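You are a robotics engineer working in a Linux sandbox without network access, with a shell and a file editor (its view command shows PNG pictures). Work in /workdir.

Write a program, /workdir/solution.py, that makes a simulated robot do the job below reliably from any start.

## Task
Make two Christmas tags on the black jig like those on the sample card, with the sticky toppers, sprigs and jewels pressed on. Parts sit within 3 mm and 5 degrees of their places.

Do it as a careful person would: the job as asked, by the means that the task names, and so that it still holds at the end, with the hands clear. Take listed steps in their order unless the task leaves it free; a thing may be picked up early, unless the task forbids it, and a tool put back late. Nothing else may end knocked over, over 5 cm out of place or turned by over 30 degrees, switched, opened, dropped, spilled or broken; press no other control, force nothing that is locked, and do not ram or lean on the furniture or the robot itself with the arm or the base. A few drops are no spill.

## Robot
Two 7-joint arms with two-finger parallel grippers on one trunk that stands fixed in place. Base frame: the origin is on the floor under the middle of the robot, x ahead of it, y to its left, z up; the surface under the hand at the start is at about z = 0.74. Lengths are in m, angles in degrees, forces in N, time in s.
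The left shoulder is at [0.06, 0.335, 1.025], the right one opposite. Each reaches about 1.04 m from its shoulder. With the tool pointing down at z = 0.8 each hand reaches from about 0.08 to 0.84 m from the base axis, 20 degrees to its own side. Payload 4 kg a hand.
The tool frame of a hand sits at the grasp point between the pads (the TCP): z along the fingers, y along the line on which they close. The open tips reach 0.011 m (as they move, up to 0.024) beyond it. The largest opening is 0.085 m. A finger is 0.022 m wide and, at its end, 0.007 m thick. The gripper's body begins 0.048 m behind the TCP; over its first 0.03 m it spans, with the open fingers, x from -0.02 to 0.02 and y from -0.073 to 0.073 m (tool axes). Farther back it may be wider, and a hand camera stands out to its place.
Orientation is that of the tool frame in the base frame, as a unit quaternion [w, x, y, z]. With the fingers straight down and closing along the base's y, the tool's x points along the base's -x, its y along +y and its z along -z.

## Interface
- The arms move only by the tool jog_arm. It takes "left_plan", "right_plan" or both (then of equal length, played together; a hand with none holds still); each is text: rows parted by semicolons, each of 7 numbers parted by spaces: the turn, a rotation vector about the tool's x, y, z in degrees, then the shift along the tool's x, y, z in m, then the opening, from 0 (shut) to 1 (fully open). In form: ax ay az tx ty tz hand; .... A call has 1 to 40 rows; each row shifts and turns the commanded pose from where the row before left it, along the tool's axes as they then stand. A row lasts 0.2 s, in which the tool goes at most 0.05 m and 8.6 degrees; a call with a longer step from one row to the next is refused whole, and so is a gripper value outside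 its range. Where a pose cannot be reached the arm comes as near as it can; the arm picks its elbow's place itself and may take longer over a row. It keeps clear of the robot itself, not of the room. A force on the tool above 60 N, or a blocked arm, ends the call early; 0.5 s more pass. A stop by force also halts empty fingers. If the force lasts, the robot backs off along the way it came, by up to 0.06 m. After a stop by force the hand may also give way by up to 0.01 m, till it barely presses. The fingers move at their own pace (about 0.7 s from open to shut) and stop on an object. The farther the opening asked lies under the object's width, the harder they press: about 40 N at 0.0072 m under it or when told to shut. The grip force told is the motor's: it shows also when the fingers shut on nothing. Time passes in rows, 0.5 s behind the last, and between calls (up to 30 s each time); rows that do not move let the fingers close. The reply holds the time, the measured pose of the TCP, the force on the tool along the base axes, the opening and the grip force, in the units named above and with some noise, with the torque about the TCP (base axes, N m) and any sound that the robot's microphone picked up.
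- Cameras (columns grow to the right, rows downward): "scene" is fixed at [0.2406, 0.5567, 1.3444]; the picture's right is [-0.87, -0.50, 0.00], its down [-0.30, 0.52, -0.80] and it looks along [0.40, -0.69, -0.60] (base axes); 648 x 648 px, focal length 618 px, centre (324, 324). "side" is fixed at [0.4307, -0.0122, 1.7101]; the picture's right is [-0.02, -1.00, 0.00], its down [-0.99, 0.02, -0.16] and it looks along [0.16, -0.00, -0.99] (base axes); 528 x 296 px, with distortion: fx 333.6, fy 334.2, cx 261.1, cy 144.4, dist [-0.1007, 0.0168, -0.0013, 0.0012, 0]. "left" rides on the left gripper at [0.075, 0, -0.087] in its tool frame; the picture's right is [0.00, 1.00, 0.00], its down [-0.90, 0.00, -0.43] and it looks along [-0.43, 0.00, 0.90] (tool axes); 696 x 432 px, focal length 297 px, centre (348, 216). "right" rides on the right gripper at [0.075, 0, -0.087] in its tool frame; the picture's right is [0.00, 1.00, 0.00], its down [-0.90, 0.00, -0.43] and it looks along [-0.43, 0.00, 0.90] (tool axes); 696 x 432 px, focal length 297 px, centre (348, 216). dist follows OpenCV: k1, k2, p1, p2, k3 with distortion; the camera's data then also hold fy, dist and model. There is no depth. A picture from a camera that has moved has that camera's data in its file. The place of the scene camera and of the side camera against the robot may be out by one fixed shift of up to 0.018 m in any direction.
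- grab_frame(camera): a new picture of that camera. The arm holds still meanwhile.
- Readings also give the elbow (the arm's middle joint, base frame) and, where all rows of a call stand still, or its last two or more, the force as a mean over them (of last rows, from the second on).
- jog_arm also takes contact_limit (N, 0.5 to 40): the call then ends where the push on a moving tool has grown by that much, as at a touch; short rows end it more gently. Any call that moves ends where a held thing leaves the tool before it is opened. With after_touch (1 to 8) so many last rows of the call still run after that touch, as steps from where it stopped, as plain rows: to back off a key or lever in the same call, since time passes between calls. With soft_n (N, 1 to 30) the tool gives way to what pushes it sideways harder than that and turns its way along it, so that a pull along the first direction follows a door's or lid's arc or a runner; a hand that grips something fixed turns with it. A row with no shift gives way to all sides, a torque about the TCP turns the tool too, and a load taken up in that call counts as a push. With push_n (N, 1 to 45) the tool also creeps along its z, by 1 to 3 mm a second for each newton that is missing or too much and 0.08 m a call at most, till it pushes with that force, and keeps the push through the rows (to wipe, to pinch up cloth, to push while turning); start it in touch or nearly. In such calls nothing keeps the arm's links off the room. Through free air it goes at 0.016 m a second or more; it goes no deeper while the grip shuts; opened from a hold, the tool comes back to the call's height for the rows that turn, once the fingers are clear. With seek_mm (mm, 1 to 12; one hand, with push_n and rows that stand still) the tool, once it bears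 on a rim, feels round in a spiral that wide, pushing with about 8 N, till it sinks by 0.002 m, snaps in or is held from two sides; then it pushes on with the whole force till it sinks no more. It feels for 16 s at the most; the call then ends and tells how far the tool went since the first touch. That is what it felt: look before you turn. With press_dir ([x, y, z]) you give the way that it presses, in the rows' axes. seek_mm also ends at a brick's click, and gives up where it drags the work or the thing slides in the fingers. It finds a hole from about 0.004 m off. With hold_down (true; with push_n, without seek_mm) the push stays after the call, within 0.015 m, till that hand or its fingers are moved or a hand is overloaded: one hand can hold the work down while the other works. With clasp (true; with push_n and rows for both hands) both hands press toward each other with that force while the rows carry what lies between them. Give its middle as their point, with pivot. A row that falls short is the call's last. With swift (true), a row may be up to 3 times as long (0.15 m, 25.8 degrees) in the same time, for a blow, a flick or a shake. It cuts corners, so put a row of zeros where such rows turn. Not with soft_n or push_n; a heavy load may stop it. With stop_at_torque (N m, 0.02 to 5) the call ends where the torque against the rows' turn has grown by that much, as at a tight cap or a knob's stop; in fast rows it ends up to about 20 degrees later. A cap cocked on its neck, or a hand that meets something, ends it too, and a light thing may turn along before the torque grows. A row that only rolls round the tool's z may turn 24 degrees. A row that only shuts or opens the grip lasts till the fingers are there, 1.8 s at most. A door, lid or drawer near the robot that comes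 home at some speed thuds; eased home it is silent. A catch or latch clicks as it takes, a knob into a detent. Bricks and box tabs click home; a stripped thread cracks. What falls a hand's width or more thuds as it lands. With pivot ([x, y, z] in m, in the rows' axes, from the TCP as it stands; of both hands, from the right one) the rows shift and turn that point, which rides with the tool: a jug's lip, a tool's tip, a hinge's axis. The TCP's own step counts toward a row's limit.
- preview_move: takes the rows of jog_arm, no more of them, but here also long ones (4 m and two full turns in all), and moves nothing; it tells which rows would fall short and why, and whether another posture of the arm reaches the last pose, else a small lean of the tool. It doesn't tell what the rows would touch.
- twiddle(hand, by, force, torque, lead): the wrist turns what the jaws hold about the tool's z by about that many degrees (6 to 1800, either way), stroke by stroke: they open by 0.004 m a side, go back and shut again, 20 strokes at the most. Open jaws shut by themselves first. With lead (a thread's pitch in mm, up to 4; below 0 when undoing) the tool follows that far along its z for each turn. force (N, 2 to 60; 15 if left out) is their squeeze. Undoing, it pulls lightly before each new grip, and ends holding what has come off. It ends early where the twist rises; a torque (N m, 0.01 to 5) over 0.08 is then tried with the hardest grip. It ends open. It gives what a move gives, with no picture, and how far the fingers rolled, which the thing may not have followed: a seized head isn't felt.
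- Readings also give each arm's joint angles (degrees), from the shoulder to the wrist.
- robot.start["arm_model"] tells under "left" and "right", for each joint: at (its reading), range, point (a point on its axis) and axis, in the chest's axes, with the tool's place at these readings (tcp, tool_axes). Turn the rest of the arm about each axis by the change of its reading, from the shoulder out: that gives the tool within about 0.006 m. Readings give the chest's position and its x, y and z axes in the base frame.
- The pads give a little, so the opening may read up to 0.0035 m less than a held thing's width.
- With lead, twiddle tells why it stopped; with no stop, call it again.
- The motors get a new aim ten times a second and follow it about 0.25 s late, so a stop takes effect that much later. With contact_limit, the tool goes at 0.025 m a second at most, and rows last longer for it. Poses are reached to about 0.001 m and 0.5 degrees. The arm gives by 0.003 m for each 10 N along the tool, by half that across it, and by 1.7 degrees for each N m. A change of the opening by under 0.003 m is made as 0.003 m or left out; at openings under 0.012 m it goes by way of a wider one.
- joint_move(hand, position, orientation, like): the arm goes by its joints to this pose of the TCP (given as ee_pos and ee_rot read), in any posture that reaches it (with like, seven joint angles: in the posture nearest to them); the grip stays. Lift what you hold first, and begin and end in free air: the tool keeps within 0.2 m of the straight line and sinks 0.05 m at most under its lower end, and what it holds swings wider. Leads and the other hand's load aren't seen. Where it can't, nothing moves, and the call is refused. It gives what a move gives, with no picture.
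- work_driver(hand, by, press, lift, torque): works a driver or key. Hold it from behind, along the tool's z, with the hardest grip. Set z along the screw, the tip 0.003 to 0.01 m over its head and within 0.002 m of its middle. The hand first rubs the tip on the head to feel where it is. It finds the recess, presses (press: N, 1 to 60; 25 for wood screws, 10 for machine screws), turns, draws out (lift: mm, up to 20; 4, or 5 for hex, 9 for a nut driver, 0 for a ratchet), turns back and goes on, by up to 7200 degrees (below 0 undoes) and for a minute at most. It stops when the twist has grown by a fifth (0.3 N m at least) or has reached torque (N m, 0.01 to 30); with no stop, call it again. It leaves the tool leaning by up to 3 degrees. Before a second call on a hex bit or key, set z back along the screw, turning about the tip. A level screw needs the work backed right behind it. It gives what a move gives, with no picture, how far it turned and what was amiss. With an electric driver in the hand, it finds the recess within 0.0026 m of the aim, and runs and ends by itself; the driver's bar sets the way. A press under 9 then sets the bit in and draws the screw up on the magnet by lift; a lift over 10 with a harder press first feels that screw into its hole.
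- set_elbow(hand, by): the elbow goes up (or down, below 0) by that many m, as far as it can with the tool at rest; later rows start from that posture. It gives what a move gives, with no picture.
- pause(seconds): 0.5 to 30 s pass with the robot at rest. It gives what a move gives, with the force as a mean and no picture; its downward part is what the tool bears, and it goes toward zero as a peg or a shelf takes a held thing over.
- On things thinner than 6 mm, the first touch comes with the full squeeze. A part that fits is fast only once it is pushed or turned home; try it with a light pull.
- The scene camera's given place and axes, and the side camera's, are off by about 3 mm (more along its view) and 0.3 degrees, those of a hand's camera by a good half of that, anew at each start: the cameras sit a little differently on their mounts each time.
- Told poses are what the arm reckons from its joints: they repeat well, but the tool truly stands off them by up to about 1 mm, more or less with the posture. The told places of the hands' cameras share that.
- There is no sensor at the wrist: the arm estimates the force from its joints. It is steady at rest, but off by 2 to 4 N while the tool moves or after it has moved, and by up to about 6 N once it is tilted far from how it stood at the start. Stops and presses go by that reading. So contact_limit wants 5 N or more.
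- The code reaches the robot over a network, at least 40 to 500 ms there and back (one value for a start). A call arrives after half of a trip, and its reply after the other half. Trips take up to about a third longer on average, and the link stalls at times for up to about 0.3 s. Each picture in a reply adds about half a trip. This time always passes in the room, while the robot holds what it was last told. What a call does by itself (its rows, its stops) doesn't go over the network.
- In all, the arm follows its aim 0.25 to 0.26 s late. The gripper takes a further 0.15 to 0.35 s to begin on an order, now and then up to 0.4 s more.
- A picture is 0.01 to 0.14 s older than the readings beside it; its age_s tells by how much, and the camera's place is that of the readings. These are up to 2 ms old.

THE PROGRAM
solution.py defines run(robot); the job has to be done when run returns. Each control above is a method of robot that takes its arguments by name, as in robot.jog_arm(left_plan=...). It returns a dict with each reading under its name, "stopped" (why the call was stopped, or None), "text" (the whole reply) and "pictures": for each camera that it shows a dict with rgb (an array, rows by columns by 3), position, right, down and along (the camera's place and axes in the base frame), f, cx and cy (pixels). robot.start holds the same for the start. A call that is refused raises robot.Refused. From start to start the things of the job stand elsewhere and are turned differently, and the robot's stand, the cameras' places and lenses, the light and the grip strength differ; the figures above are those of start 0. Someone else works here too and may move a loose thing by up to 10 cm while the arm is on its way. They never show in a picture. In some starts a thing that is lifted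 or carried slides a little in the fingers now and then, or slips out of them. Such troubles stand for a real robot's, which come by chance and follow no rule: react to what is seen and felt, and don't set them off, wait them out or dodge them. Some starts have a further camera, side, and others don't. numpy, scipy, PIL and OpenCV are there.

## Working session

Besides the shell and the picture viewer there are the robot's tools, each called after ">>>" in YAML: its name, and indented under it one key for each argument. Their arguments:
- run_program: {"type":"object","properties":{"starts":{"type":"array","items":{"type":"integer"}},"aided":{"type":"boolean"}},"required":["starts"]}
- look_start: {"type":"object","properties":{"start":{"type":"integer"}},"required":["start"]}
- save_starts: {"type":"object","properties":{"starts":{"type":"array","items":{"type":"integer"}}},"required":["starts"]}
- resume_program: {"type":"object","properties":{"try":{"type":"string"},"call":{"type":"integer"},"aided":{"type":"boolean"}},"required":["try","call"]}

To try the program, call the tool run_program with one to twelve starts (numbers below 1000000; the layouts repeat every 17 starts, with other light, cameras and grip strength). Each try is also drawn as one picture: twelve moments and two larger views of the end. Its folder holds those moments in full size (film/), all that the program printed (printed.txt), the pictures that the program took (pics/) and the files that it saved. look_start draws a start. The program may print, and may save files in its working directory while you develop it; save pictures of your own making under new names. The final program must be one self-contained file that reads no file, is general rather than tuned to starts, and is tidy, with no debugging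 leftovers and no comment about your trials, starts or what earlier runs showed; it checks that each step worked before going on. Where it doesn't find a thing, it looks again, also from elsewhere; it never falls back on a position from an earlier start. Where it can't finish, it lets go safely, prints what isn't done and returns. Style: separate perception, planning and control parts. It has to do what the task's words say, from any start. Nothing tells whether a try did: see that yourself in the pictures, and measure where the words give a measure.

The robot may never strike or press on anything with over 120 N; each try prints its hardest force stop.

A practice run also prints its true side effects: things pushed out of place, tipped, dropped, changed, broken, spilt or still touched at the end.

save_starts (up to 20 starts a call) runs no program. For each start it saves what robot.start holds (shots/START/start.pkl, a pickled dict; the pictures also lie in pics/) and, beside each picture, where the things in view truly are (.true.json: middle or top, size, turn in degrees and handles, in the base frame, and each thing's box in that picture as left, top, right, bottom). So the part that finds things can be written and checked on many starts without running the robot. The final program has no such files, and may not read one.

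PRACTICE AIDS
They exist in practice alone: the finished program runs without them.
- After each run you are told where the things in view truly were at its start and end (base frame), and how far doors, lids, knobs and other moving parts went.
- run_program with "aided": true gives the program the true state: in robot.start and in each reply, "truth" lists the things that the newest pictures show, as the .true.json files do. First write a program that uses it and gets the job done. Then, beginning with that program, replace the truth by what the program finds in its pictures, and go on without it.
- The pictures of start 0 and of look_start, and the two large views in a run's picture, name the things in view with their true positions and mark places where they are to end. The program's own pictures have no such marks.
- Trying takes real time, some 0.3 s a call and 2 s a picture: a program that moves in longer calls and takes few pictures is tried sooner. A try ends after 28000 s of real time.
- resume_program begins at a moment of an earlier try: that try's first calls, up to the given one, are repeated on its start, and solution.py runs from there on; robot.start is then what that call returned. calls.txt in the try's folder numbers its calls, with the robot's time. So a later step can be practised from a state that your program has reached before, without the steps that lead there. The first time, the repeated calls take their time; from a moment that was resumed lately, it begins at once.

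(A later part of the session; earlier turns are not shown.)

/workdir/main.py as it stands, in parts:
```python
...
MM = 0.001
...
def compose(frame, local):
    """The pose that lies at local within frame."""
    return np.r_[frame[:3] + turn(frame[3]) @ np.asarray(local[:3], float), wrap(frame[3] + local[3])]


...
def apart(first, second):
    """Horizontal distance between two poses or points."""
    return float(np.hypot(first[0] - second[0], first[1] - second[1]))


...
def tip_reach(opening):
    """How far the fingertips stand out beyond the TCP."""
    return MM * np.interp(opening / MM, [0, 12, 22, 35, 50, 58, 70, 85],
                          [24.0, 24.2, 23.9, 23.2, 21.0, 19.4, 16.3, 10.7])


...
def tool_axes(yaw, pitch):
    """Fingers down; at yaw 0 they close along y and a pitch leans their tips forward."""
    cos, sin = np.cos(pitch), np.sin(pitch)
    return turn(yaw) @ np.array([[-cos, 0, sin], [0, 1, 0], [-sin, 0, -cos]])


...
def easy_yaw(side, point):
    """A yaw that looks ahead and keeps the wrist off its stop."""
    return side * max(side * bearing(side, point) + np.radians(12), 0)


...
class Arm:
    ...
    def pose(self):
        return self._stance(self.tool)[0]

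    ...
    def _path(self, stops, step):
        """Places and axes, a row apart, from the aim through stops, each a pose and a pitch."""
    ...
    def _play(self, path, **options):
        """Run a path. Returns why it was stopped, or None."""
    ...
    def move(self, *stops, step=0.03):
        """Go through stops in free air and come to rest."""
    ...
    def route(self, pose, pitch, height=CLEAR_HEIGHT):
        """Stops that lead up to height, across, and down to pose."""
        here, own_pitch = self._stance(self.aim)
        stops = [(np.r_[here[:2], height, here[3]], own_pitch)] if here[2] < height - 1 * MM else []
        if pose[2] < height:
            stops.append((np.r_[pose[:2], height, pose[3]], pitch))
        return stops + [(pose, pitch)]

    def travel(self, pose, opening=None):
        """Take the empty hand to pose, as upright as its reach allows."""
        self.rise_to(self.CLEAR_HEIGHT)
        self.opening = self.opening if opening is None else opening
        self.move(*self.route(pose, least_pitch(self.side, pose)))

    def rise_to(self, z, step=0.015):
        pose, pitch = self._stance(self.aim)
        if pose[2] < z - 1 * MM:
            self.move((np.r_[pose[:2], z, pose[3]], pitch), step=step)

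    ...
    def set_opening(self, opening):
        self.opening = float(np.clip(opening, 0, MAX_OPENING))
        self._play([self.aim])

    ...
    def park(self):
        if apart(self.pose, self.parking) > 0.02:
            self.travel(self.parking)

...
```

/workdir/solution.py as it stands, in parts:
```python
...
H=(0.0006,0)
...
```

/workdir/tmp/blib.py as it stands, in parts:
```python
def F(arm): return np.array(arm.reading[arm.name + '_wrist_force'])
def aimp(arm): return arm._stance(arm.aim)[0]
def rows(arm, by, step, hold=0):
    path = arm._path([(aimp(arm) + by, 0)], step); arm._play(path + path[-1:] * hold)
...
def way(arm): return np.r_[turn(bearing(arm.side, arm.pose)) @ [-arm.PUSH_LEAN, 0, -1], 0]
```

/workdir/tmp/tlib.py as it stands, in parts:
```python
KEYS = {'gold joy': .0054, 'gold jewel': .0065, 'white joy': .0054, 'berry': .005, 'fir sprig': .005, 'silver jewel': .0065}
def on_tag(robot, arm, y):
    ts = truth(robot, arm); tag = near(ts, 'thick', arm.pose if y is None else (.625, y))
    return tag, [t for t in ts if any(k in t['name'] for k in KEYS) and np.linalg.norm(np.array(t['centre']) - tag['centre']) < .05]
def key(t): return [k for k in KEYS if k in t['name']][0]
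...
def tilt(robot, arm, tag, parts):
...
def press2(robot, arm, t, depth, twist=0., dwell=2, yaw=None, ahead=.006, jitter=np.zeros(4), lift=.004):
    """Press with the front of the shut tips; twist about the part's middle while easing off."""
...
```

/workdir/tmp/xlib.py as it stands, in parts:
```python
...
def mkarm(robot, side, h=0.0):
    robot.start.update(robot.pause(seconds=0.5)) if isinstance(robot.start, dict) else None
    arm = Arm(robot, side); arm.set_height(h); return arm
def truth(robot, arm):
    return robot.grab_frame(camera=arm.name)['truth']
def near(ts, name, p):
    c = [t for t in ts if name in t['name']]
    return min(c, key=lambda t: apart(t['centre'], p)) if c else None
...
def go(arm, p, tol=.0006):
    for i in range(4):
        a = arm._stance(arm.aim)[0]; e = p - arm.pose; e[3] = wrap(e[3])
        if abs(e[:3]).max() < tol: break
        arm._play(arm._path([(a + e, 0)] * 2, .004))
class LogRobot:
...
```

```bash
cd /workdir; awk '$1>=212 && $1<=222' runs/022_start3/log.txt | cut -c1-220; cat src/b_perception.py
```

```text
212 362.1 right 4 - [5.7, 55.0, 21.3] [0.8213, -0.1143, 0.8082] F [-0.5, 0.1, 0.8] w 0.0184 0.1 
214 363.3 right 2 - [-0.0, -0.6, 0.0] [0.8216, -0.1157, 0.8083] F [-0.6, 0.1, 0.6] w 0.0184 0.1 
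215 364.4 right 3 G [2.2, 0.0, 8.1] [0.8218, -0.1156, 0.799] F [-2.0, 0.1, 1.6] w 0.0184 0.0 
216 365.2 right 1 G [0.5, -1.1, -0.1] [0.8219, -0.1163, 0.7991] F [-1.9, 0.6, 1.5] w 0.0184 0.1 
217 366.8 right 5 G [2.5, 0.0, 9.3] [0.8215, -0.1161, 0.7893] F [-0.8, -0.2, 0.7] w 0.0184 0.1 
218 367.6 right 1 G [0.1, -0.7, -0.2] [0.8218, -0.1174, 0.7896] F [-0.8, 0.2, 0.7] w 0.0184 0.1 
219 368.4 right 1 G [0.1, 0.5, 0.1] [0.8217, -0.1172, 0.7897] F [-0.9, 0.2, 0.9] w 0.0184 0.0 
220 369.5 right 1 - [0.0, 0.0, 0.0] [0.8219, -0.1162, 0.7918] F [-2.3, 1.3, 3.3] w 0.0105 19.1 
221 370.5 right 22 - [136.2, -106.5, -44.2] [0.8126, -0.1139, 0.8036] F [-0.5, -0.2, -0.5] w 0.0007 0.0 stopped in row 2 (right hand): the held thing left the tool; the commanded pose is now the
222 371.5 right 1 - [0.0, 0.0, 0.0] [0.8126, -0.1135, 0.8031] F [0.0, -0.5, -0.1] w 0.0139 0.0 
# --------------------------------------------------------------------------------------
# Perception: pictures
# --------------------------------------------------------------------------------------

class View:
    """A picture from a hand camera that can be read at points in space."""

    def __init__(self, picture, tool, opening, mount_error, gains):
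        """tool is the TCP's place and axes, mount_error the camera's offset from its told place
        in tool axes, and gains undo its colour cast."""
        self.tool = tool
        self.axes = np.array([picture["right"], picture["down"], picture["along"]], float)
        self.told_origin = np.array(picture["position"], float)
        self.mount_error = mount_error
        self.focal = picture["f"]
        self.centre = np.array([picture["cx"], picture["cy"]]) - 0.5
        rgb = cv2.GaussianBlur((picture["rgb"] * gains).astype(np.float32), (0, 0), 0.6)
        self.image = np.dstack([rgb, self._past_the_gripper(rgb.shape[:2], opening)])

    @property
    def origin(self):
        return self.told_origin + self.tool[1] @ self.mount_error

    def _pixels(self, points):
        local = (points - self.origin) @ self.axes.T
        return local[..., :2] / np.maximum(local[..., 2:], 1e-3) * self.focal + self.centre

    def _past_the_gripper(self, shape, opening):
        """1 where the picture shows the room, 0 where it shows the gripper."""
        gap, tip = opening / 2 - 0.5 * MM, tip_reach(opening)
        blocks = [((-0.02, 0.02), (-0.04, 0.04), (-0.07, -0.055))]
        for side in (-1, 1):
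            blocks += [((-0.0115, 0.0115), (side * gap, side * (gap + 0.009)), (tip - 0.04, tip)),
                       ((-0.009, 0.009), (side * gap, side * (gap + 0.015)), (tip - 0.04, tip - 0.006)),
                       ((-0.015, 0.016), (side * (gap + 0.001), side * (gap + 0.018)), (-0.06, tip - 0.036)),
                       ((-0.02, 0.021), (side * (gap + 0.002), side * (gap + 0.036)), (-0.06, tip - 0.049))]
        mask = np.ones(shape, np.float32)
        for block in blocks:
            corners = np.array(list(itertools.product(*block))) @ self.tool[1].T + self.tool[0]
            cv2.fillConvexPoly(mask, cv2.convexHull(self._pixels(corners).round().astype(np.int32)), 0)
        return mask

    def read(self, points):
        """Colours at an array of points (rows, columns, 3), and which of them are in sight."""
        pixels = self._pixels(points).astype(np.float32)
        values = cv2.remap(self.image, pixels[..., 0], pixels[..., 1], cv2.INTER_LINEAR)
        return values[..., :3], values[..., 3] > 0.99

    def from_above(self, middle, radius, z, step):
        """The level z round middle as a map: its points, colours and which are in sight."""
        ticks = np.arange(-radius, radius, step)
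        x, y = np.meshgrid(middle[0] + ticks, middle[1] + ticks, indexing="ij")
        points = np.dstack([x, y, np.full_like(x, z)])
        return (points, *self.read(points))


def chroma(rgb):
    """Colour without brightness."""
    return (rgb + 4) / (rgb + 4).sum(axis=-1, keepdims=True)


def contrast(first, second):
    """How much two colours differ: 0 for not at all, toward 1 for a strong edge."""
    step = np.linalg.norm(first - second, axis=-1) / ((first + second).mean(axis=-1) / 2 + 40)
    return step / (step + 0.25)


def colour_contrast(first, second):
    """Like contrast, but a change of hue counts for much more than one of brightness."""
    hue = np.linalg.norm(chroma(first) - chroma(second), axis=-1) / 0.04
    brightness = np.log((first.sum(axis=-1) + 30) / (second.sum(axis=-1) + 30)) / 0.35
    step = np.hypot(hue, brightness)
    return step / (step + 1.5)


def weighted_mean(values, weights):
    return (values * weights).sum(axis=1) / np.maximum(weights.sum(axis=1), 1e-6)


class Drawing:
    """A small top view of a thing, in mm about its middle."""
    STEP = 0.125

    def __init__(self, half_size):
        self.half = int(half_size / self.STEP)
        self.rgb = np.zeros((2 * self.half + 1, 2 * self.half + 1, 3), np.uint8)

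    @property
    def mask(self):
        return self.rgb.any(axis=2)

    def _cells(self, points):
        return (np.array(points, float)[:, ::-1] / self.STEP + self.half).round().astype(np.int32)

    def polygon(self, colour, corners):
        cv2.fillPoly(self.rgb, [self._cells(corners)], colour)

    def box(self, colour, x, y, half_x, half_y):
        self.polygon(colour, [(x + a * half_x, y + b * half_y) for a, b in ((1, 1), (1, -1), (-1, -1), (-1, 1))])

    def stroke(self, colour, width, points):
        """A smooth line through points; a single point gives a dot."""
        points = np.array(points, float)
        if len(points) > 2:
            along = np.r_[0, np.cumsum(np.linalg.norm(np.diff(points, axis=0), axis=1) ** 0.5)]
            points = CubicSpline(along, points, bc_type="natural")(np.linspace(0, along[-1], 200))
        cells = self._cells(np.vstack([points, points[-1:]]))
        cv2.polylines(self.rgb, [cells], False, colour, int(width / self.STEP))

    def backing(self, colour, border, rounding=2.0):
        """Lay a sheet under what is drawn, cut out with this border."""
        grown = ndimage.distance_transform_edt(~self.mask) * self.STEP < border + rounding
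        sheet = ndimage.distance_transform_edt(ndimage.binary_fill_holes(grown)) * self.STEP > rounding
        self.rgb[sheet & ~self.mask] = colour

    def outline(self):
        """Points along the outer edge, in m."""
        contours, _ = cv2.findContours(self.mask.astype(np.uint8), cv2.RETR_EXTERNAL, cv2.CHAIN_APPROX_NONE)
        return (max(contours, key=len)[::4, 0, ::-1] - self.half) * self.STEP * MM

    def render(self, step, yaw=0.0):
        """Colours and mask on a grid of this step (m), for the thing turned by yaw."""
        shrink = self.STEP * MM / step
        size = 2 * int(self.half * shrink / 2) * 2 + 1
        layers = np.dstack([self.rgb, self.mask]).astype(np.float32)
        layers = cv2.resize(layers, (2 * size, 2 * size), interpolation=cv2.INTER_AREA)
        scale = shrink * len(self.rgb) / (2 * size)
        matrix = cv2.getRotationMatrix2D((size - 0.5, size - 0.5), np.degrees(yaw), scale)
        matrix[:, 2] += (size - 1) / 2 - (size - 0.5)
        layers = cv2.warpAffine(layers, matrix, (size, size))
        return layers[..., :3] / np.maximum(layers[..., 3:], 1e-3), layers[..., 3] > 0.8
```

```bash
cd /workdir; cat >> tmp/tlib.py <<'EOF'
def press3(robot, arm, t, depth, roll=0., dwell=0, ahead=.0, jitter=np.zeros(4), lift=.004, step=.0015, split=False):
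    """Press with the shut tips in one call; roll (pitch) about the part's top before easing off."""
    spot = np.r_[t['centre'][:2], .758 + KEYS[key(t)], 0] + jitter
    spot[3] += arm.side * np.pi / 2 if key(t) in ('berry', 'fir sprig') else easy_yaw(arm.side, spot)
    edge = .003 if 'jewel' in key(t) else .011 - ahead
    def at(dz, pitch=0., w=np.zeros(4)):
        # the pivot lies edge behind/ahead of the spot; a positive pitch leans the tips forward and lowers their rear edge
        px = -np.sign(pitch) * edge
        v = tool_axes(0, pitch) @ tool_axes(0, 0).T @ np.array([-ahead - px, 0, tip_reach(0)])
        return compose(spot + [0, 0, dz, 0] + w, [px + v[0], 0, v[2], 0]), pitch
    if apart(arm.pose, at(0)[0]) > .008 or arm.pose[2] > at(.008)[0][2]:
        arm.opening = 0; arm.move(*arm.route(at(.003)[0], 0, at(.006)[0][2]))
    elif arm.pitch: arm._play(arm._path([at(.003)] * 2, .003))
    go(arm, at(.002)[0]); f0 = F(arm)
    bias = aimp(arm) - arm.pose; bias[3] = 0; w = depth * MM * way(arm)
    stops = [at(0, 0, bias), at(0, 0, w + bias)] + [at(0, 0, w + bias)] * dwell; f = np.zeros(3)
    if split: arm._play(arm._path(stops, step)); f = F(arm) - f0; stops = []
    if roll: stops += [at(0, roll * s, w + bias) for s in (.25, .5, .75, 1, 1)]
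    stops += [at(0, roll, bias), at(lift, roll, bias), at(lift, roll, bias)]
    arm._play(arm._path(stops, step if not roll else .002))
    ts = truth(robot, arm); u = near(ts, t['name'], t['centre']); tag = near(ts, 'thick', t['centre'])
    if u is None: return False, 'unseen'
    stuck = u['foot_top_z'][0] > .7595 or u['tilt'] > 2
    return stuck, '%s %.0f%s' % (key(t)[:8], f[2], ' STUCK(z%d t%d tag z%d t%d)' % (u['foot_top_z'][0] * 1e3, u['tilt'], tag['foot_top_z'][1] * 1e3, tag['tilt']) if stuck else '') + (' d%.0f/%d' % (apart(u['centre'], t['centre']) * 1e3, u['yaw'] - t['yaw']) if roll or stuck else '')
EOF
cat > tmp/x21.py <<'EOF'
def run(robot):
    robot = LogRobot(robot); rng = np.random.default_rng(5)
    arms = {-1: mkarm(robot, -1, H[0]), 1: mkarm(robot, 1, H[1])}
    for side, y, n in ((-1, -.017, 9), (1, .069, 9)):
        arm = arms[side]; arm.PUSH_LEAN = .28
        arm.travel(np.array([.64, y, .86, 0])); tag, parts = on_tag(robot, arm, y); stuck = False; count = 0
        for r in range(n):
            for t in parts:
                if key(t) in ('berry', 'fir sprig'): continue
                stuck, text = press3(robot, arm, t, 12, dwell=6, split=True, jitter=rng.uniform(-1, 1, 4) * [.0005, .0005, 0, .05]); count += 1
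                if stuck:
                    out = [text]
                    for k, (depth, roll) in enumerate([(6, 12), (6, -12), (10, 12), (10, -15), (10, 20)]):
                        stuck, text = press3(robot, arm, t, depth, np.radians(roll), split=True); out.append(text)
                        if not stuck: break
                    print(count, ' -> '.join(out))
                    if stuck: break
                    arm.rise_to(.82); arm.move((aimp(arm), 0)); tag, now = on_tag(robot, arm, y)
                    parts = [near(now, p['name'], p['centre']) or p for p in parts]
            if stuck: break
        print('presses', count)
        if not stuck: arm.rise_to(.83); tag, now = on_tag(robot, arm, y); tilt(robot, arm, tag, now)
        arm.park()
EOF
(cat main.py tmp/xlib.py tmp/blib.py tmp/tlib.py; echo "H=(0.0006,0)"; cat tmp/x21.py) > solution.py
```

```text
(no output)
```

>>> resume_program:
  try: "022_start3"
  call: 345
  aided: true

```text
start 3: the program ran to its end; ended at 981 s after 232 calls; force stops 0; side effects: joy rainbow is still touched; joy stone b is still touched; picture: runs/036_start3/film.png
truly, at the start (base frame, m): thick rainbow tag middle [0.726, 0.254, 0.763], turned -86.0 degrees; white joy topper middle [0.579, 0.211, 0.765], turned -86.0 degrees; fir sprig middle [0.766, 0.184, 0.765], turned -86.0 degrees; berry sprig middle [0.711, 0.18, 0.765], turned -86.0 degrees; silver jewel middle [0.656, 0.176, 0.765], turned -86.0 degrees; thick burgundy tag middle [0.793, -0.191, 0.763], turned -85.0 degrees; gold joy topper middle [0.641, -0.172, 0.765], turned -85.0 degrees; gold jewel middle [0.822, -0.116, 0.765], turned -85.0 degrees; gold jewel middle [0.767, -0.121, 0.765], turned -85.0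 degrees; gold jewel middle [0.712, -0.126, 0.765], turned -85.0 degrees; letter s block middle [0.595, -0.29, 0.752], turned -85.0 degrees; letter x block middle [0.675, -0.29, 0.752], turned -93.0 degrees; letter r block middle [0.595, -0.355, 0.752], turned -88.0 degrees; burgundy trimmings board middle [0.726, -0.164, 0.751], turned -85.0 degrees; red wedge middle [0.675, -0.355, 0.75], turned -90.0 degrees; rainbow trimmings board middle [0.664, 0.217, 0.751], turned -86.0 degrees
truly, at the end (base frame, m): thick rainbow tag middle [0.42, 0.38, 0.986], turned -51.0 degrees; white joy topper middle [0.418, 0.378, 0.99], turned -51.0 degrees; fir sprig middle [0.442, 0.402, 0.99], turned -43.0 degrees; berry sprig middle [0.385, 0.361, 0.989], turned -50.0 degrees; silver jewel middle [0.408, 0.348, 0.99], turned 97.0 degrees; thick burgundy tag middle [0.624, -0.019, 0.757], turned -90.0 degrees; gold joy topper middle [0.621, -0.018, 0.761], turned -90.0 degrees; gold jewel middle [0.583, -0.013, 0.761], turned 125.0 degrees; gold jewel middle [0.656, -0.004, 0.761], turned -89.0 degrees; letter r block middle [0.595, -0.355, 0.752], turned -88.0 degrees; red album page middle [0.609, 0.38, 0.757], turned -90.0 degrees; letter s block middle [0.595, -0.29, 0.752], turned -85.0 degrees; red wedge middle [0.675, -0.355, 0.75], turned -90.0 degrees; type holder middle [0.655, -0.48, 0.748], turned -90.0 degrees; gold album cover middle [0.695, 0.38, 0.757], turned -90.0 degrees; letter x block middle [0.675, -0.29, 0.752], turned -93.0 degrees
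3 gold jew 16 STUCK(z761 t5 tag z763 t5) d1/1 -> gold jew 6 d1/1
7 gold jew 15 STUCK(z761 t3 tag z763 t3) d1/0 -> gold jew 8 STUCK(z761 t13 tag z758 t0) d0/-2 -> gold jew 8 STUCK(z761 t14 tag z758 t0) d1/2 -> gold jew 12 STUCK(z761 t12 tag z758 t0) d0/8 -> gold jew 12 STUCK(z761 t15 tag z758 t0) d0/7 -> gold jew 12 STUCK(z761 t19 tag z758 t0) d1/6
presses 7
10 silver j 16 STUCK(z761 t3 tag z763 t3) d2/-1 -> silver j 4 d1/-1
12 silver j 14 STUCK(z761 t6 tag z763 t6) d0/1 -> silver j 6 STUCK(z759 t21 tag z758 t0) d1/-2 -> silver j 5 STUCK(z762 t3 tag z763 t3) d1/4 -> silver j 10 d1/5
13 white jo 15 STUCK(z758 t9 tag z767 t9) d0/0 -> white jo 7 d1/0
presses 18
KEPT 4 of 4 lost []
```

```bash
cd /workdir; cat tmp/ed.py; ls runs | tail -3; grep -n "WALL" src/c_models.py; sed -n '/^class Jewel/,/^class [A-Z]/p' src/c_models.py | head -70
```

```text
def sub(f,a,b):
    f='/workdir/src/'+f; s=open(f).read(); assert s.count(a)==1,(f,a,s.count(a)); open(f,'w').write(s.replace(a,b))
def between(f,a,b,new):
    f='/workdir/src/'+f; s=open(f).read(); assert s.count(a)==1,(f,a,s.count(a)); i=s.index(a); j=s.index(b,i+1) if b else len(s); open(f,'w').write(s[:i]+new+s[j:])
034_start3
035_start3
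036_start3
145:    RADIUS, WALL, HEIGHT = 6.0 * MM, 3.3 * MM, 6.5 * MM
146:    profile = np.array([(RADIUS, 0), (RADIUS, WALL), (4.6 * MM, 5.3 * MM), (2.85 * MM, HEIGHT)])
152:        super().__init__(name, drawing, self.HEIGHT, circle_edges((0, 0), self.RADIUS, self.WALL, 64))
class Jewel(Edged):
    """A round faceted stone, known by its colour and by the rim of its crown."""
    symmetry = 10
    least_seen = 0.45
    map_step = 0.6 * MM
    RADIUS, WALL, HEIGHT = 6.0 * MM, 3.3 * MM, 6.5 * MM
    profile = np.array([(RADIUS, 0), (RADIUS, WALL), (4.6 * MM, 5.3 * MM), (2.85 * MM, HEIGHT)])
    facet_damping = 0.5

    def __init__(self, name, colour, colour_range):
        drawing = Drawing(8)
        drawing.stroke(colour, 2 * self.RADIUS / MM, [(0, 0)])
        super().__init__(name, drawing, self.HEIGHT, circle_edges((0, 0), self.RADIUS, self.WALL, 64))
        self.tint, self.colour_range = chroma(np.array(colour, float)), colour_range
        self.crown = np.vstack([circle_edges((0, 0), r * MM, 5 * MM, 8 * r)[:, :3] for r in (1, 2, 3, 4)])

    def _has_colour(self, rgb):
        """From 0 to 1."""
        return 1 / (1 + (np.linalg.norm(chroma(rgb) - self.tint, axis=-1) / self.colour_range) ** 4)

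    def _colour_share(self, view, pose):
        rgb, seen = view.read(spread(pose, self.crown))
        return weighted_mean(self._has_colour(rgb), seen)[0]

    def _rim(self, view, poses):
        """Points along the outline that the stone has from this camera."""
        places = np.atleast_2d(poses)[:, None, :3]
        ray = places[0, 0] - view.origin
        spans = self.profile[:, 0] - np.outer(self.normals @ ray / ray[2], self.profile[:, 1])
        radius, z = self.profile[np.argmax(spans, axis=1)].T
        return places + radius[:, None] * self.normals + z[:, None] * UP

    def edge(self, inner, outer):
        """Facets differ in brightness alone, so edges within the stone's colour count for little."""
        within = self.facet_damping * self._has_colour(outer)
        return colour_contrast(inner, outer) * self._has_colour(inner) * (1 - within)

    def _strength(self, view, poses, width, shift=0.0):
        return self._across(view, self._rim(view, poses) + shift * self.normals, width * self.normals)

    def likeness(self, rgb, seen, yaws):
        """How well the stone's colour fills a disc, and how it stands out on its weaker sides."""
        def shifted(offset):
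            return cv2.warpAffine(rgb, np.c_[np.eye(2), -offset[::-1] / self.map_step], seen.shape[::-1])

        ring = np.sort([self.edge(shifted(normal * (self.RADIUS - 2.4 * MM)), shifted(normal * (self.RADIUS + 2.4 * MM)))
                        for normal in self.edges[::4, 3:5]], axis=0)
        disc = self.drawing.render(self.map_step)[1].astype(np.float32)
        coloured = cv2.filter2D(self._has_colour(rgb) * seen, -1, disc / disc.sum())
        return 4 * ring[:10].mean(axis=0) * np.minimum(coloured / 0.6, 1), np.full(seen.shape, yaws[len(yaws) // 2])

    def quality(self, view, pose):
        return super().quality(view, pose) * min(self._colour_share(view, pose) / 0.5, 1)


class Mirror(Jewel):
```

```bash
cd /workdir; grep -h -E "^==|touch|press|BONDS|FINAL|seized" runs/022_start1/printed.txt | cut -c1-150 | sed -n 5,60p
```

```text
== burgundy tag try 1 (625.0 -17.0 756.0 0.2) t 89.6 cpu 12 call 43
   seized clear -5.9 pitch 0
      touch (to 763.5) (625.2 -16.9 769.6 0.8) [-0.4, -1.1, 0.9]
== rainbow tag try 1 (624.6 69.0 756.0 0.2) t 131.4 cpu 18 call 66
   seized clear -5.3 pitch 0
      touch (to 764.1) (624.6 69.4 770.1 0.0) [0.1, -1.0, 1.3]
== gold topper on the burgundy tag try 1 (621.0 -16.7 758.0 -0.6) t 172.1 cpu 25 call 92
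   seized clear 0.9 pitch 0
      touch (to 775.4) (631.3 -20.7 781.2 -0.8) [-1.2, -0.9, 0.2]
   press True clear 0.8 -> 0.4 moved (0.1 0.3 -0.4 0.3) [-0.8, -0.3, 1.9]
== berry sprig on the rainbow tag try 1 (583.8 77.5 758.0 0.2) t 215.8 cpu 32 call 121
   seized clear 1.2 pitch 0
      touch (to 777.3) (583.6 75.7 783.1 90.4) [0.4, -1.6, 1.5]
   press True clear 1.0 -> 1.0 moved (0.1 -0.1 0.0 0.0) [0.1, -1.5, 1.6]
== fir sprig on the rainbow tag try 1 (655.5 72.7 758.0 8.2) t 260.9 cpu 39 call 153
   seized clear 1.3 pitch 0
      touch (to 778.2) (654.7 72.9 782.7 7.6) [0.4, -1.0, 1.3]
   press True clear 1.4 -> 1.4 moved (0.1 -0.1 0.0 0.0) [0.7, -1.7, 1.0]
== white topper on the rainbow tag try 1 (620.3 69.0 758.0 0.4) t 301.8 cpu 45 call 183
   seized clear 1.1 pitch 0
      touch (to 775.5) (630.2 64.9 781.6 0.7) [0.1, -1.4, 0.3]
   press True clear 1.1 -> 1.0 moved (-0.1 -0.1 -0.1 0.1) [0.0, -1.7, 0.6]
== gold jewel on the burgundy tag try 1 (584.4 -10.0 758.0 -0.3) t 341.9 cpu 52 call 212
   seized clear 1.2 pitch 0
      touch (to 777.4) (582.3 -10.4 782.6 8.4) [-0.7, -0.1, 0.2]
   press False clear 0.3 -> 0.3 moved (0.0 0.0 0.0 0.0) [-0.7, -0.1, 0.2]
      touch (to 777.3) (584.3 -10.0 782.2 17.9) [-1.0, -1.8, 1.5]
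   seized clear 0.9 pitch 0
   press True clear 1.0 -> 1.0 moved (-0.6 -0.1 0.1 0.0) [-1.1, -1.2, 1.0]
== gold jewel on the burgundy tag try 1 (595.5 -33.8 758.0 0.0) t 400.9 cpu 61 call 251
   seized clear 1.1 pitch 0
      touch (to 777.3) (593.9 -34.3 783.4 8.9) [-1.0, -0.9, 1.1]
   press True clear 1.2 -> 1.0 moved (0.3 0.2 -0.1 -0.6) [-0.2, -1.6, 0.9]
== gold jewel on the burgundy tag try 1 (655.5 -3.8 758.0 -1.0) t 440.9 cpu 68 call 278
   seized clear 0.9 pitch 3
      touch (to 777.6) (657.0 -4.2 783.2 -19.3) [-0.6, -1.6, 0.4]
   press False clear 0.4 -> 0.4 moved (0.0 0.0 0.0 0.0) [-0.6, -1.6, 0.4]
      touch (to 777.3) (661.0 -7.1 782.1 -45.5) [-2.0, -1.3, 0.4]
   seized clear 0.9 pitch 0
   press True clear 0.9 -> 1.0 moved (-0.1 -0.4 0.1 -0.0) [-1.7, -0.9, 0.5]
== silver jewel on the rainbow tag try 1 (594.1 50.5 758.0 0.3) t 500.7 cpu 77 call 320
   seized clear 1.5 pitch 0
      touch (to 777.7) (594.7 48.6 783.1 126.0) [0.4, 0.1, 1.2]
   press True clear 0.9 -> 0.8 moved (-0.4 0.8 -0.1 0.0) [0.9, 0.5, 0.4]
FINAL thick burgundy tag z [0.756, 0.758] gold j 1.8/1, gold j 2.1, gold j 1.0, gold j 1.3
BONDS thick burgundy tag tilt 80 kept 1 of 4 [('gold jewel', 33)]
FINAL thick rainbow tag z [0.756, 0.758] white  1.0/0, fir sp 0.7/-1, berry 0.4/0, silver 2.2
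BONDS thick rainbow tag tilt 80 kept 4 of 4 []
```

```bash
cd /workdir; grep -l "shear" tmp/x*.py; cat $(grep -l "shear" tmp/x*.py | head -1); cat tmp/x19.py; cat runs/02[345]*/printed.txt | cut -c1-200
```

```text
tmp/x10.py
tmp/x13.py
tmp/x9.py
def F(arm): return np.array(arm.reading[arm.name + '_wrist_force'])
def regrip(arm, home, width, floor, clear=.0015):
    arm.held_width = None; arm.set_opening(width + .005)
    go(arm, np.r_[home[:2], floor + clear, home[3]], .0005)
    arm.set_opening(width - SQUEEZE)
def shear(arm, sign):
    a = arm._stance(arm.aim)[0]; p0 = arm.pose; f0 = F(arm); peak = 0
    for k in range(1, 22):
        arm._play(arm._path([(a + [0, sign * .0015 * k, 0, 0], 0)], .002))
        f = -sign * (F(arm) - f0)[1]; peak = max(peak, f)
        if sign * (arm.pose[1] - p0[1]) > .0028 and f < max(3, peak - 3): break
    return peak
def run(robot):
    robot = LogRobot(robot)
    arm = mkarm(robot, -1, -0.0005); width = .0405
    arm.opening = .0395 - SQUEEZE; home = arm.pose
    arm.set_opening(width + .004); arm.feel_down(arm.pose[2] - .008); floor = arm.pose[2]
    for n, kind in enumerate('ABABABABABABABAB'):
        regrip(arm, home, width, floor)
        if kind == 'A':
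            arm.bear_down(13); info = ''
        else:
            arm.set_opening(width + .005); go(arm, home + [0, 0, .012, 0], .002); arm.set_opening(0)
            top = np.r_[home[0] - .008, home[1] + .003, .758 + .0054 + .024, home[3]]
            go(arm, top + [0, 0, .003, 0], .001); arm.bear_down(10); info = 'z %.1f' % ((arm.pose[2] - top[2]) * 1e3)
            go(arm, top + [0, 0, .003, 0], .002); arm.set_opening(width + .005); go(arm, home + [0, 0, .008, 0], .001)
            regrip(arm, home, width, floor)
        s = shear(arm, 1 if n % 4 < 2 else -1)
        go(arm, np.r_[home[:2], floor + .003, home[3]])
        print(kind, info, 'shear %.1f' % s, 'w %.1f' % (arm.width * 1e3))
def run(robot):
    robot = LogRobot(robot)
    arms = {-1: mkarm(robot, -1, H[0]), 1: mkarm(robot, 1, H[1])}
    for side, y in ((-1, -.017), (1, .069)):
        try: rounds(robot, arms[side], y, [('open6', open_loaded(5))] * 4)
        except Trouble as e: print(e); arms[side].release(); arms[side].park()
after run press top 622 -18 z762-767 t0 | tag 625 -17 z756-758 t0 [-0.4, -0.3, -0.4]
     drag 0.002 (-0.4 0.9 3.8 0.0) 625 -17 z756-758 t0 [-1.2, -1.3, -0.1]
press None clear 0.6 top 623 -17 z758-763 t0 | tag 625 -17 z756-758 t0 [-1.9, -0.3, 3.3]
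     drag 0.002 (1.1 0.9 0.1 -0.1) 624 -17 z756-758 t0 [-1.7, -1.3, 3.1]
press 13 clear 0.4 top 622 -18 z761-767 t1 | tag 624 -18 z756-758 t0 [-0.5, -0.5, -0.5]
     drag 0.002 (0.0 2.0 3.6 0.0) 624 -18 z756-758 t0 [-0.7, -0.5, -1.3]
press 13 clear 0.4 top 622 -17 z762-767 t0 | tag 624 -18 z760-763 t0 [-0.6, -1.0, -1.0]
     drag 0.002 (0.7 1.3 3.6 -0.0) 625 -17 z760-762 t0 [-0.5, -3.2, 0.4]
     drag 0.004 (0.6 1.6 3.8 -0.1) 625 -16 z760-762 t0 [-1.8, -5.8, 0.8]
     drag 0.006 (0.6 1.8 4.0 0.0) 625 -16 z760-763 t0 [-3.2, -7.9, 1.8]
press 13 clear 0.3 top 622 -17 z762-767 t0 | tag 624 -18 z760-762 t0 [-1.5, -0.5, -1.4]
     drag 0.002 (0.3 1.7 3.4 0.0) 625 -17 z760-762 t0 [-1.4, -1.4, -1.1]
     drag 0.004 (0.1 4.2 3.5 0.0) 625 -18 z756-758 t0 [-0.5, -1.5, -0.2]
press None clear 0.3 top 622 -17 z762-767 t0 | tag 625 -17 z756-758 t0 [0.4, -1.0, 0.1]
     drag 0.002 (0.0 1.8 3.4 0.0) 625 -17 z756-758 t0 [-1.7, -1.3, -0.7]
press 13 clear 0.5 top 622 -17 z762-767 t0 | tag 625 -18 z760-762 t0 [-0.8, -0.8, 0.6]
     drag 0.002 (0.3 1.4 4.0 0.0) 625 -17 z760-762 t0 [-1.5, -2.8, 0.9]
     drag 0.004 (0.4 1.7 4.2 0.0) 625 -16 z760-763 t0 [-2.0, -5.5, 1.8]
     drag 0.006 (0.5 1.8 4.3 0.0) 625 -16 z760-763 t1 [-4.1, -9.0, 4.0]
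press 13 clear 0.2 top 622 -18 z762-767 t0 | tag 624 -18 z760-762 t0 [-1.3, -0.8, -0.4]
     drag 0.002 (0.4 1.4 3.8 0.0) 625 -17 z760-762 t0 [-1.2, -3.7, 0.9]
     drag 0.004 (0.4 1.5 3.9 0.1) 625 -17 z760-763 t1 [-1.6, -6.5, 0.5]
     drag 0.006 (0.5 1.6 3.9 0.1) 625 -16 z760-763 t1 [-2.9, -8.3, 1.1]
('limit', 6, 1)  clear 2.0 slip 0.0 shear 2.4 k 2 dy 4.0
('limit', 9, 0.6)  clear 2.0 slip 0.1 shear 2.2 k 2 dy 4.0
('limit', 13, 0.6)  clear 1.8 slip 0.1 shear 18.8 k 9 dy 18.1
('rows', 3, 10) F [0.2 0.5 4.1] clear 2.3 slip 0.0 shear 11.6 k 6 dy 11.7
('rows', 5, 0) F [-0.8 -0.6  6.6] clear 1.6 slip 0.0 shear 0.0 k 2 dy 4.4
('rows', 5, 10) F [-1.8 -1.5  6.8] clear 1.3 slip 0.1 shear 8.6 k 4 dy 7.4
('rows', 8, 0) F [-2.9 -2.  11.4] clear 2.1 slip 0.0 shear 15.8 k 7 dy 13.8
('rows', 8, 10) F [-2.7 -1.7 11.1] clear 1.3 slip 0.0 shear 13.4 k 6 dy 12.3
('rows', 11, 0) F [-2.8 -1.8 14.8] clear 1.8 slip 0.0 shear 13.0 k 6 dy 11.6
('rows', 11, 10) F [-4.1 -2.3 15.3] clear 1.5 slip 0.0 shear 1.4 k 2 dy 4.3
('limit', 13, 0.6)  clear 1.3 slip 0.1 shear 0.4 k 2 dy 4.5
('limit', 6, 1)  clear 1.8 slip 0.0 shear 7.8 k 4 dy 7.8
A  shear 1.0 w 40.8
B z -0.5 shear 0.7 w 40.8
A  shear 0.6 w 40.8
B z -0.5 shear 1.2 w 40.8
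A  shear 18.0 w 40.8
B z -0.5 shear 1.3 w 40.8
A  shear 2.1 w 40.8
B z -0.3 shear 1.1 w 40.8
A  shear 22.3 w 40.8
B z -0.3 shear 17.1 w 40.8
A  shear 2.1 w 40.8
B z -0.1 shear 0.7 w 40.8
A  shear 21.5 w 40.3
B z -0.7 shear 2.2 w 40.3
A  shear 0.4 w 40.3
B z -0.5 shear 1.4 w 40.3
```

```bash
cd /workdir; cat tmp/x13.py
```

```text
def run(robot):
    robot = LogRobot(robot)
    arm = mkarm(robot, -1, -0.0005); width = .0405; arm.opening = .0395 - SQUEEZE
    z = .758 + .0016 + tip_reach(width); home = np.r_[arm.pose[:2], z, arm.pose[3]]
    res = {}
    for depth, lean in [(9, .25), (9, .4), (6, .25), (4, .25)] * 5:
        arm.PUSH_LEAN = lean
        reseat(arm, home, width, z); f0 = F(arm); p0 = arm.pose; w = way(arm)
        rows(arm, depth * MM * w, .001, 5); f = F(arm) - f0; d = (arm.pose - p0)[:3] * 1e3; m = arm.reading['right_moment']
        rows(arm, -depth * MM * w, .7 * MM, 1)
        ok = lifts(robot, arm, home, 'burgundy tag')
        res.setdefault((depth, lean), []).append((f, d, unbond(robot, arm, home, 'burgundy tag') if ok else -9))
    for k, v in res.items(): print(k, 'F', np.mean([x[0] for x in v], 0).round(1), np.std([x[0] for x in v], 0).round(1), 'moved', np.mean([x[1] for x in v], 0).round(1), 'shear', [round(float(x[2]), 1) for x in v])
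```

```bash
cd /workdir; cat > tmp/x22.py <<'EOF'
def free(robot, arm, t, out):
    for depth, roll, twist in FREE:
        if twist:
            if arm.pitch: arm._play(arm._path([(aimp(arm), 0)] * 2, .003))
            stuck, text = press2(robot, arm, t, depth, np.radians(twist), dwell=0, ahead=0)
        else: stuck, text = press3(robot, arm, t, depth, np.radians(roll))
        out.append(text)
        if not stuck: break
    return stuck
FREE = [(5, 12, 0), (5, -12, 0), (5, 0, 40), (9, 25, 0), (9, 0, 60)]
def run(robot):
    robot = LogRobot(robot); rng = np.random.default_rng(7)
    arms = {-1: mkarm(robot, -1, H[0]), 1: mkarm(robot, 1, H[1])}
    for side, y, n in ((-1, -.017, 25), (1, .069, 25)):
        arm = arms[side]; arm.PUSH_LEAN = .28
        arm.travel(np.array([.64, y, .86, 0])); tag, parts = on_tag(robot, arm, y); stuck = False; count = 0
        for r in range(n):
            for t in parts:
                if key(t) in ('berry', 'fir sprig'): continue
                stuck, text = press3(robot, arm, t, 5, dwell=0, jitter=rng.uniform(-1, 1, 4) * [.001, .001, 0, .3]); count += 1
                if stuck:
                    out = [text]; stuck = free(robot, arm, t, out)
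                    print(count, ' -> '.join(out))
                    if stuck: break
                    arm.rise_to(.82); arm.move((aimp(arm), 0)); tag, now = on_tag(robot, arm, y)
                    parts = [near(now, p['name'], p['centre']) or p for p in parts]
            if stuck: break
        print('presses', count)
        if not stuck: arm.rise_to(.83); tag, now = on_tag(robot, arm, y); tilt(robot, arm, tag, now)
        arm.park()
EOF
(cat main.py tmp/xlib.py tmp/blib.py tmp/tlib.py; echo "H=(0.0006,0)"; cat tmp/x22.py) > solution.py
```

```text
(no output)
```

>>> resume_program:
  try: "022_start3"
  call: 345
  aided: true

```text
start 3: the program ran to its end; ended at 1863 s after 874 calls; force stops 0; side effects: joy rainbow is still touched; joy burgundy is still touched; picture: runs/037_start3/film.png
truly, at the start (base frame, m): thick rainbow tag middle [0.726, 0.254, 0.763], turned -86.0 degrees; white joy topper middle [0.579, 0.211, 0.765], turned -86.0 degrees; fir sprig middle [0.766, 0.184, 0.765], turned -86.0 degrees; berry sprig middle [0.711, 0.18, 0.765], turned -86.0 degrees; silver jewel middle [0.656, 0.176, 0.765], turned -86.0 degrees; thick burgundy tag middle [0.793, -0.191, 0.763], turned -85.0 degrees; gold joy topper middle [0.641, -0.172, 0.765], turned -85.0 degrees; gold jewel middle [0.822, -0.116, 0.765], turned -85.0 degrees; gold jewel middle [0.767, -0.121, 0.765], turned -85.0 degrees; gold jewel middle [0.712, -0.126, 0.765], turned -85.0 degrees; letter s block middle [0.595, -0.29, 0.752], turned -85.0 degrees; letter x block middle [0.675, -0.29, 0.752], turned -93.0 degrees; letter r block middle [0.595, -0.355, 0.752], turned -88.0 degrees; burgundy trimmings board middle [0.726, -0.164,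 0.751], turned -85.0 degrees; red wedge middle [0.675, -0.355, 0.75], turned -90.0 degrees; rainbow trimmings board middle [0.664, 0.217, 0.751], turned -86.0 degrees
truly, at the end (base frame, m): thick rainbow tag middle [0.421, 0.38, 0.987], turned -50.0 degrees; white joy topper middle [0.419, 0.378, 0.99], turned -50.0 degrees; fir sprig middle [0.442, 0.403, 0.99], turned -42.0 degrees; berry sprig middle [0.386, 0.361, 0.99], turned -49.0 degrees; silver jewel middle [0.407, 0.345, 0.991], turned 108.0 degrees; thick burgundy tag middle [0.422, -0.381, 0.986], turned -130.0 degrees; gold joy topper middle [0.414, -0.376, 0.989], turned -126.0 degrees; gold jewel middle [0.391, -0.35, 0.99], turned 84.0 degrees; gold jewel middle [0.387, -0.375, 0.99], turned -100.0 degrees; gold jewel middle [0.437, -0.386, 0.99], turned -128.0 degrees; letter r block middle [0.595, -0.355, 0.752], turned -88.0 degrees; red album page middle [0.609, 0.38, 0.757], turned -90.0 degrees; letter s block middle [0.595, -0.29, 0.752], turned -85.0 degrees; red wedge middle [0.675, -0.355, 0.75], turned -90.0 degrees; type holder middle [0.655, -0.48, 0.748], turned -90.0 degrees; letter x block middle [0.675, -0.29, 0.752], turned -93.0 degrees
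9 gold joy 0 STUCK(z762 t0 tag z762 t0) d0/1 -> gold joy 0 d1/0
27 gold jew 0 STUCK(z762 t0 tag z758 t0) d1/0 -> gold jew 0 STUCK(z760 t12 tag z758 t0) d1/-8 -> gold jew 0 STUCK(z762 t3 tag z764 t3) d2/-7 -> gold j 7 STUCK(tag z763 t5) d3/-5 -> gold jew 0 d2/-6
56 gold jew 0 STUCK(z761 t2 tag z763 t3) d1/-2 -> gold jew 0 STUCK(z762 t3 tag z763 t3) d1/-1 -> gold jew 0 d21/0
58 gold jew 0 STUCK(z762 t3 tag z763 t3) d1/-1 -> gold jew 0 STUCK(z761 t12 tag z758 t0) d1/-4 -> gold jew 0 STUCK(z762 t3 tag z763 t3) d0/-3 -> gold j 8 STUCK(tag z762 t2) d1/-3 -> gold jew 0 d1/-3
63 gold jew 0 STUCK(z762 t3 tag z764 t3) d1/0 -> gold jew 0 STUCK(z760 t12 tag z758 t0) d1/1 -> gold jew 0 STUCK(z761 t12 tag z758 t0) d1/-1 -> gold j 6 STUCK(tag z758 t0) d2/-2 -> gold jew 0 d1/-1
90 gold jew 0 STUCK(z762 t3 tag z763 t3) d1/0 -> gold jew 0 STUCK(z760 t17 tag z758 t0) d1/2 -> gold jew 0 STUCK(z762 t2 tag z763 t3) d1/3 -> gold j 6 d1/1
presses 100
KEPT 4 of 4 lost []
8 silver j 0 STUCK(z762 t7 tag z758 t0) d3/-2 -> silver j 0 STUCK(z760 t14 tag z758 t0) d1/11 -> silver j 0 STUCK(z761 t5 tag z763 t5) d2/13 -> silver 6 d2/13
20 silver j 0 STUCK(z762 t3 tag z763 t3) d1/-1 -> silver j 0 STUCK(z760 t18 tag z758 t0) d1/6 -> silver j 0 STUCK(z761 t15 tag z758 t0) d3/1 -> silver 5 STUCK(tag z763 t5) d3/3 -> silver j 0 d1/3
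42 silver j 0 STUCK(z761 t5 tag z763 t5) d1/1 -> silver j 0 STUCK(z761 t5 tag z762 t5) d1/1 -> silver j 0 STUCK(z762 t6 tag z764 t6) d0/1 -> silver 5 STUCK(tag z758 t0) d1/-4 -> silver j 0 d1/-1
presses 50
KEPT 4 of 4 lost []
```

```bash
cd /workdir; cat > tmp/x23.py <<'EOF'
def state(robot, arm, t):
    ts = truth(robot, arm); u = near(ts, t['name'], t['centre']); tag = near(ts, 'thick', t['centre'])
    stuck = u['foot_top_z'][0] > .7595 or u['tilt'] > 2
    return stuck, '%s(z%d t%d tag z%d t%d d%.0f)' % ('STUCK' if stuck else 'free', u['foot_top_z'][0] * 1e3, u['tilt'], tag['foot_top_z'][1] * 1e3, tag['tilt'], apart(u['centre'], t['centre']) * 1e3), u
def free(robot, arm, t, out):
    for depth, roll, twist in FREE:
        if twist:
            if arm.pitch: arm._play(arm._path([(aimp(arm), 0)] * 2, .003))
            stuck, text = press2(robot, arm, t, depth, np.radians(twist), dwell=0, ahead=0)
        else: stuck, text = press3(robot, arm, t, depth, np.radians(roll))
        out.append('S' if stuck else 'f')
        if not stuck: break
    return stuck
FREE = [(5, 12, 0), (5, -12, 0), (5, 0, 40), (9, 25, 0), (9, 0, 60), (9, -25, 0), (9, 0, 60)]
def run(robot):
    robot = LogRobot(robot); rng = np.random.default_rng(8); events = 0
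    arms = {-1: mkarm(robot, -1, H[0]), 1: mkarm(robot, 1, H[1])}
    for side, y, n in ((-1, -.017, 16), (1, .069, 24)):
        arm = arms[side]; arm.PUSH_LEAN = .28
        arm.travel(np.array([.64, y, .86, 0])); tag, parts = on_tag(robot, arm, y); stuck = False; count = 0
        for r in range(n):
            for t in parts:
                if 'jewel' not in key(t): continue
                stuck, text = press3(robot, arm, t, 8, dwell=2, jitter=rng.uniform(-1, 1, 4) * [.001, .001, 0, .3]); count += 1
                if stuck:
                    out = [text]; events += 1; p0 = arm.pose
                    go(arm, p0 - [0, 0, .003, 0]); f0 = F(arm)
                    if events % 2:
                        arm.set_opening(.014); out.append('open F%s ' % (F(arm) - f0).round(1) + state(robot, arm, t)[1])
                    else:
                        fs = []
                        for k in range(5):
                            rows(arm, np.array([0, .002, 0, 0]), .002); fs.append('%.1f/%.1f' % ((arm.pose - p0)[1] * 1e3, (F(arm) - f0)[1]))
                        out.append('slide %s ' % ' '.join(fs) + state(robot, arm, t)[1])
                    rows(arm, np.array([0, 0, .003, 0]), .002, 1); stuck, text, u = state(robot, arm, t); out.append(text)
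                    if stuck:
                        arm.set_opening(0); go(arm, p0); stuck = free(robot, arm, t, out)
                    print(count, ' -> '.join(out))
                    if stuck: break
                    arm.rise_to(.82); arm.move((aimp(arm), 0)); arm.set_opening(0); tag, now = on_tag(robot, arm, y)
                    parts[:] = [near(now, p['name'], p['centre']) or p for p in parts]
            if stuck: break
        print('presses', count)
        arm.park()
EOF
(cat main.py tmp/xlib.py tmp/blib.py tmp/tlib.py; echo "H=(0.0006,0)"; cat tmp/x23.py) > solution.py
```

```text
(no output)
```

>>> resume_program:
  try: "022_start3"
  call: 345
  aided: true

```text
start 3: the program ran to its end; ended at 1264 s after 446 calls; force stops 0; side effects: none; picture: runs/038_start3/film.png
truly, at the start (base frame, m): thick rainbow tag middle [0.726, 0.254, 0.763], turned -86.0 degrees; white joy topper middle [0.579, 0.211, 0.765], turned -86.0 degrees; fir sprig middle [0.766, 0.184, 0.765], turned -86.0 degrees; berry sprig middle [0.711, 0.18, 0.765], turned -86.0 degrees; silver jewel middle [0.656, 0.176, 0.765], turned -86.0 degrees; thick burgundy tag middle [0.793, -0.191, 0.763], turned -85.0 degrees; gold joy topper middle [0.641, -0.172, 0.765], turned -85.0 degrees; gold jewel middle [0.822, -0.116, 0.765], turned -85.0 degrees; gold jewel middle [0.767, -0.121, 0.765], turned -85.0 degrees; gold jewel middle [0.712, -0.126, 0.765], turned -85.0 degrees; letter s block middle [0.595, -0.29, 0.752], turned -85.0 degrees; letter x block middle [0.675, -0.29, 0.752], turned -93.0 degrees; letter r block middle [0.595, -0.355, 0.752], turned -88.0 degrees; burgundy trimmings board middle [0.726, -0.164, 0.751], turned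 -85.0 degrees; red wedge middle [0.675, -0.355, 0.75], turned -90.0 degrees; rainbow trimmings board middle [0.664, 0.217, 0.751], turned -86.0 degrees
truly, at the end (base frame, m): thick rainbow tag middle [0.624, 0.069, 0.757], turned -90.0 degrees; white joy topper middle [0.621, 0.069, 0.761], turned -90.0 degrees; fir sprig middle [0.655, 0.072, 0.76], turned -82.0 degrees; berry sprig middle [0.585, 0.077, 0.76], turned -90.0 degrees; silver jewel middle [0.593, 0.048, 0.761], turned 17.0 degrees; thick burgundy tag middle [0.526, -0.008, 0.749], turned -97.0 degrees; gold joy topper middle [0.523, -0.006, 0.752], turned -97.0 degrees; gold jewel middle [0.486, 0.003, 0.747], turned 117.0 degrees; gold jewel middle [0.495, -0.021, 0.749], turned -75.0 degrees; gold jewel middle [0.559, -0.003, 0.759], turned -85.0 degrees; red album page middle [0.609, 0.38, 0.757], turned -90.0 degrees; letter r block middle [0.595, -0.355, 0.752], turned -88.0 degrees; letter s block middle [0.595, -0.29, 0.752], turned -85.0 degrees; red wedge middle [0.675, -0.355, 0.75], turned -90.0 degrees; type holder middle [0.655, -0.48, 0.748], turned -90.0 degrees; gold album cover middle [0.695, 0.38, 0.757], turned -90.0 degrees
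17 gold jew 0 STUCK(z762 t4 tag z763 t4) d0/0 -> open F[0.1 0.3 0.2] STUCK(z758 t8 tag z758 t0 d8) -> STUCK(z758 t24 tag z758 t0 d9) -> S -> S -> f
20 gold jew 0 STUCK(z761 t5 tag z764 t5) d1/0 -> slide 2.2/-0.6 4.6/0.2 6.1/0.2 8.0/0.5 10.7/0.5 free(z759 t1 tag z758 t0 d10) -> STUCK(z763 t1 tag z758 t0 d10) -> S -> S -> S -> S -> f
30 gold jew 0 STUCK(z762 t3 tag z763 t3) d1/0 -> open F[ 0.3 -0.1  0.6] STUCK(z758 t11 tag z758 t0 d8) -> STUCK(z761 t11 tag z758 t0 d9) -> f
31 gold jew 0 STUCK(z760 t14 tag z768 t14) d2/-211 -> slide 2.2/-1.1 4.7/-0.9 7.0/-1.6 8.6/-1.8 10.8/-0.9 STUCK(z759 t13 tag z766 t13 d2) -> STUCK(z759 t13 tag z766 t13 d2) -> S -> S -> S -> S -> S -> S -> S
presses 31
2 silver j 0 STUCK(z761 t3 tag z763 t3) d0/0 -> open F[-1.8  0.6  1.1] STUCK(z758 t4 tag z758 t0 d8) -> STUCK(z762 t1 tag z758 t0 d8) -> S -> S -> f
7 silver j 0 STUCK(z762 t4 tag z763 t4) d1/0 -> slide 2.0/1.5 3.9/-0.6 6.1/1.3 8.4/0.0 10.0/-1.7 free(z758 t0 tag z758 t0 d1) -> free(z758 t0 tag z758 t0 d1)
14 silver j 0 STUCK(z761 t4 tag z762 t4) d1/0 -> open F[-0.5 -0.7 -0.8] free(z758 t0 tag z758 t0 d7) -> STUCK(z758 t18 tag z758 t0 d9) -> S -> S -> S -> f
23 silver j 0 STUCK(z761 t4 tag z763 t4) d1/0 -> slide 1.5/-2.2 3.8/-2.0 6.5/-1.6 8.0/-3.6 10.0/-2.8 STUCK(z758 t6 tag z758 t0 d10) -> STUCK(z762 t0 tag z758 t0 d10) -> S -> f
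presses 24
```

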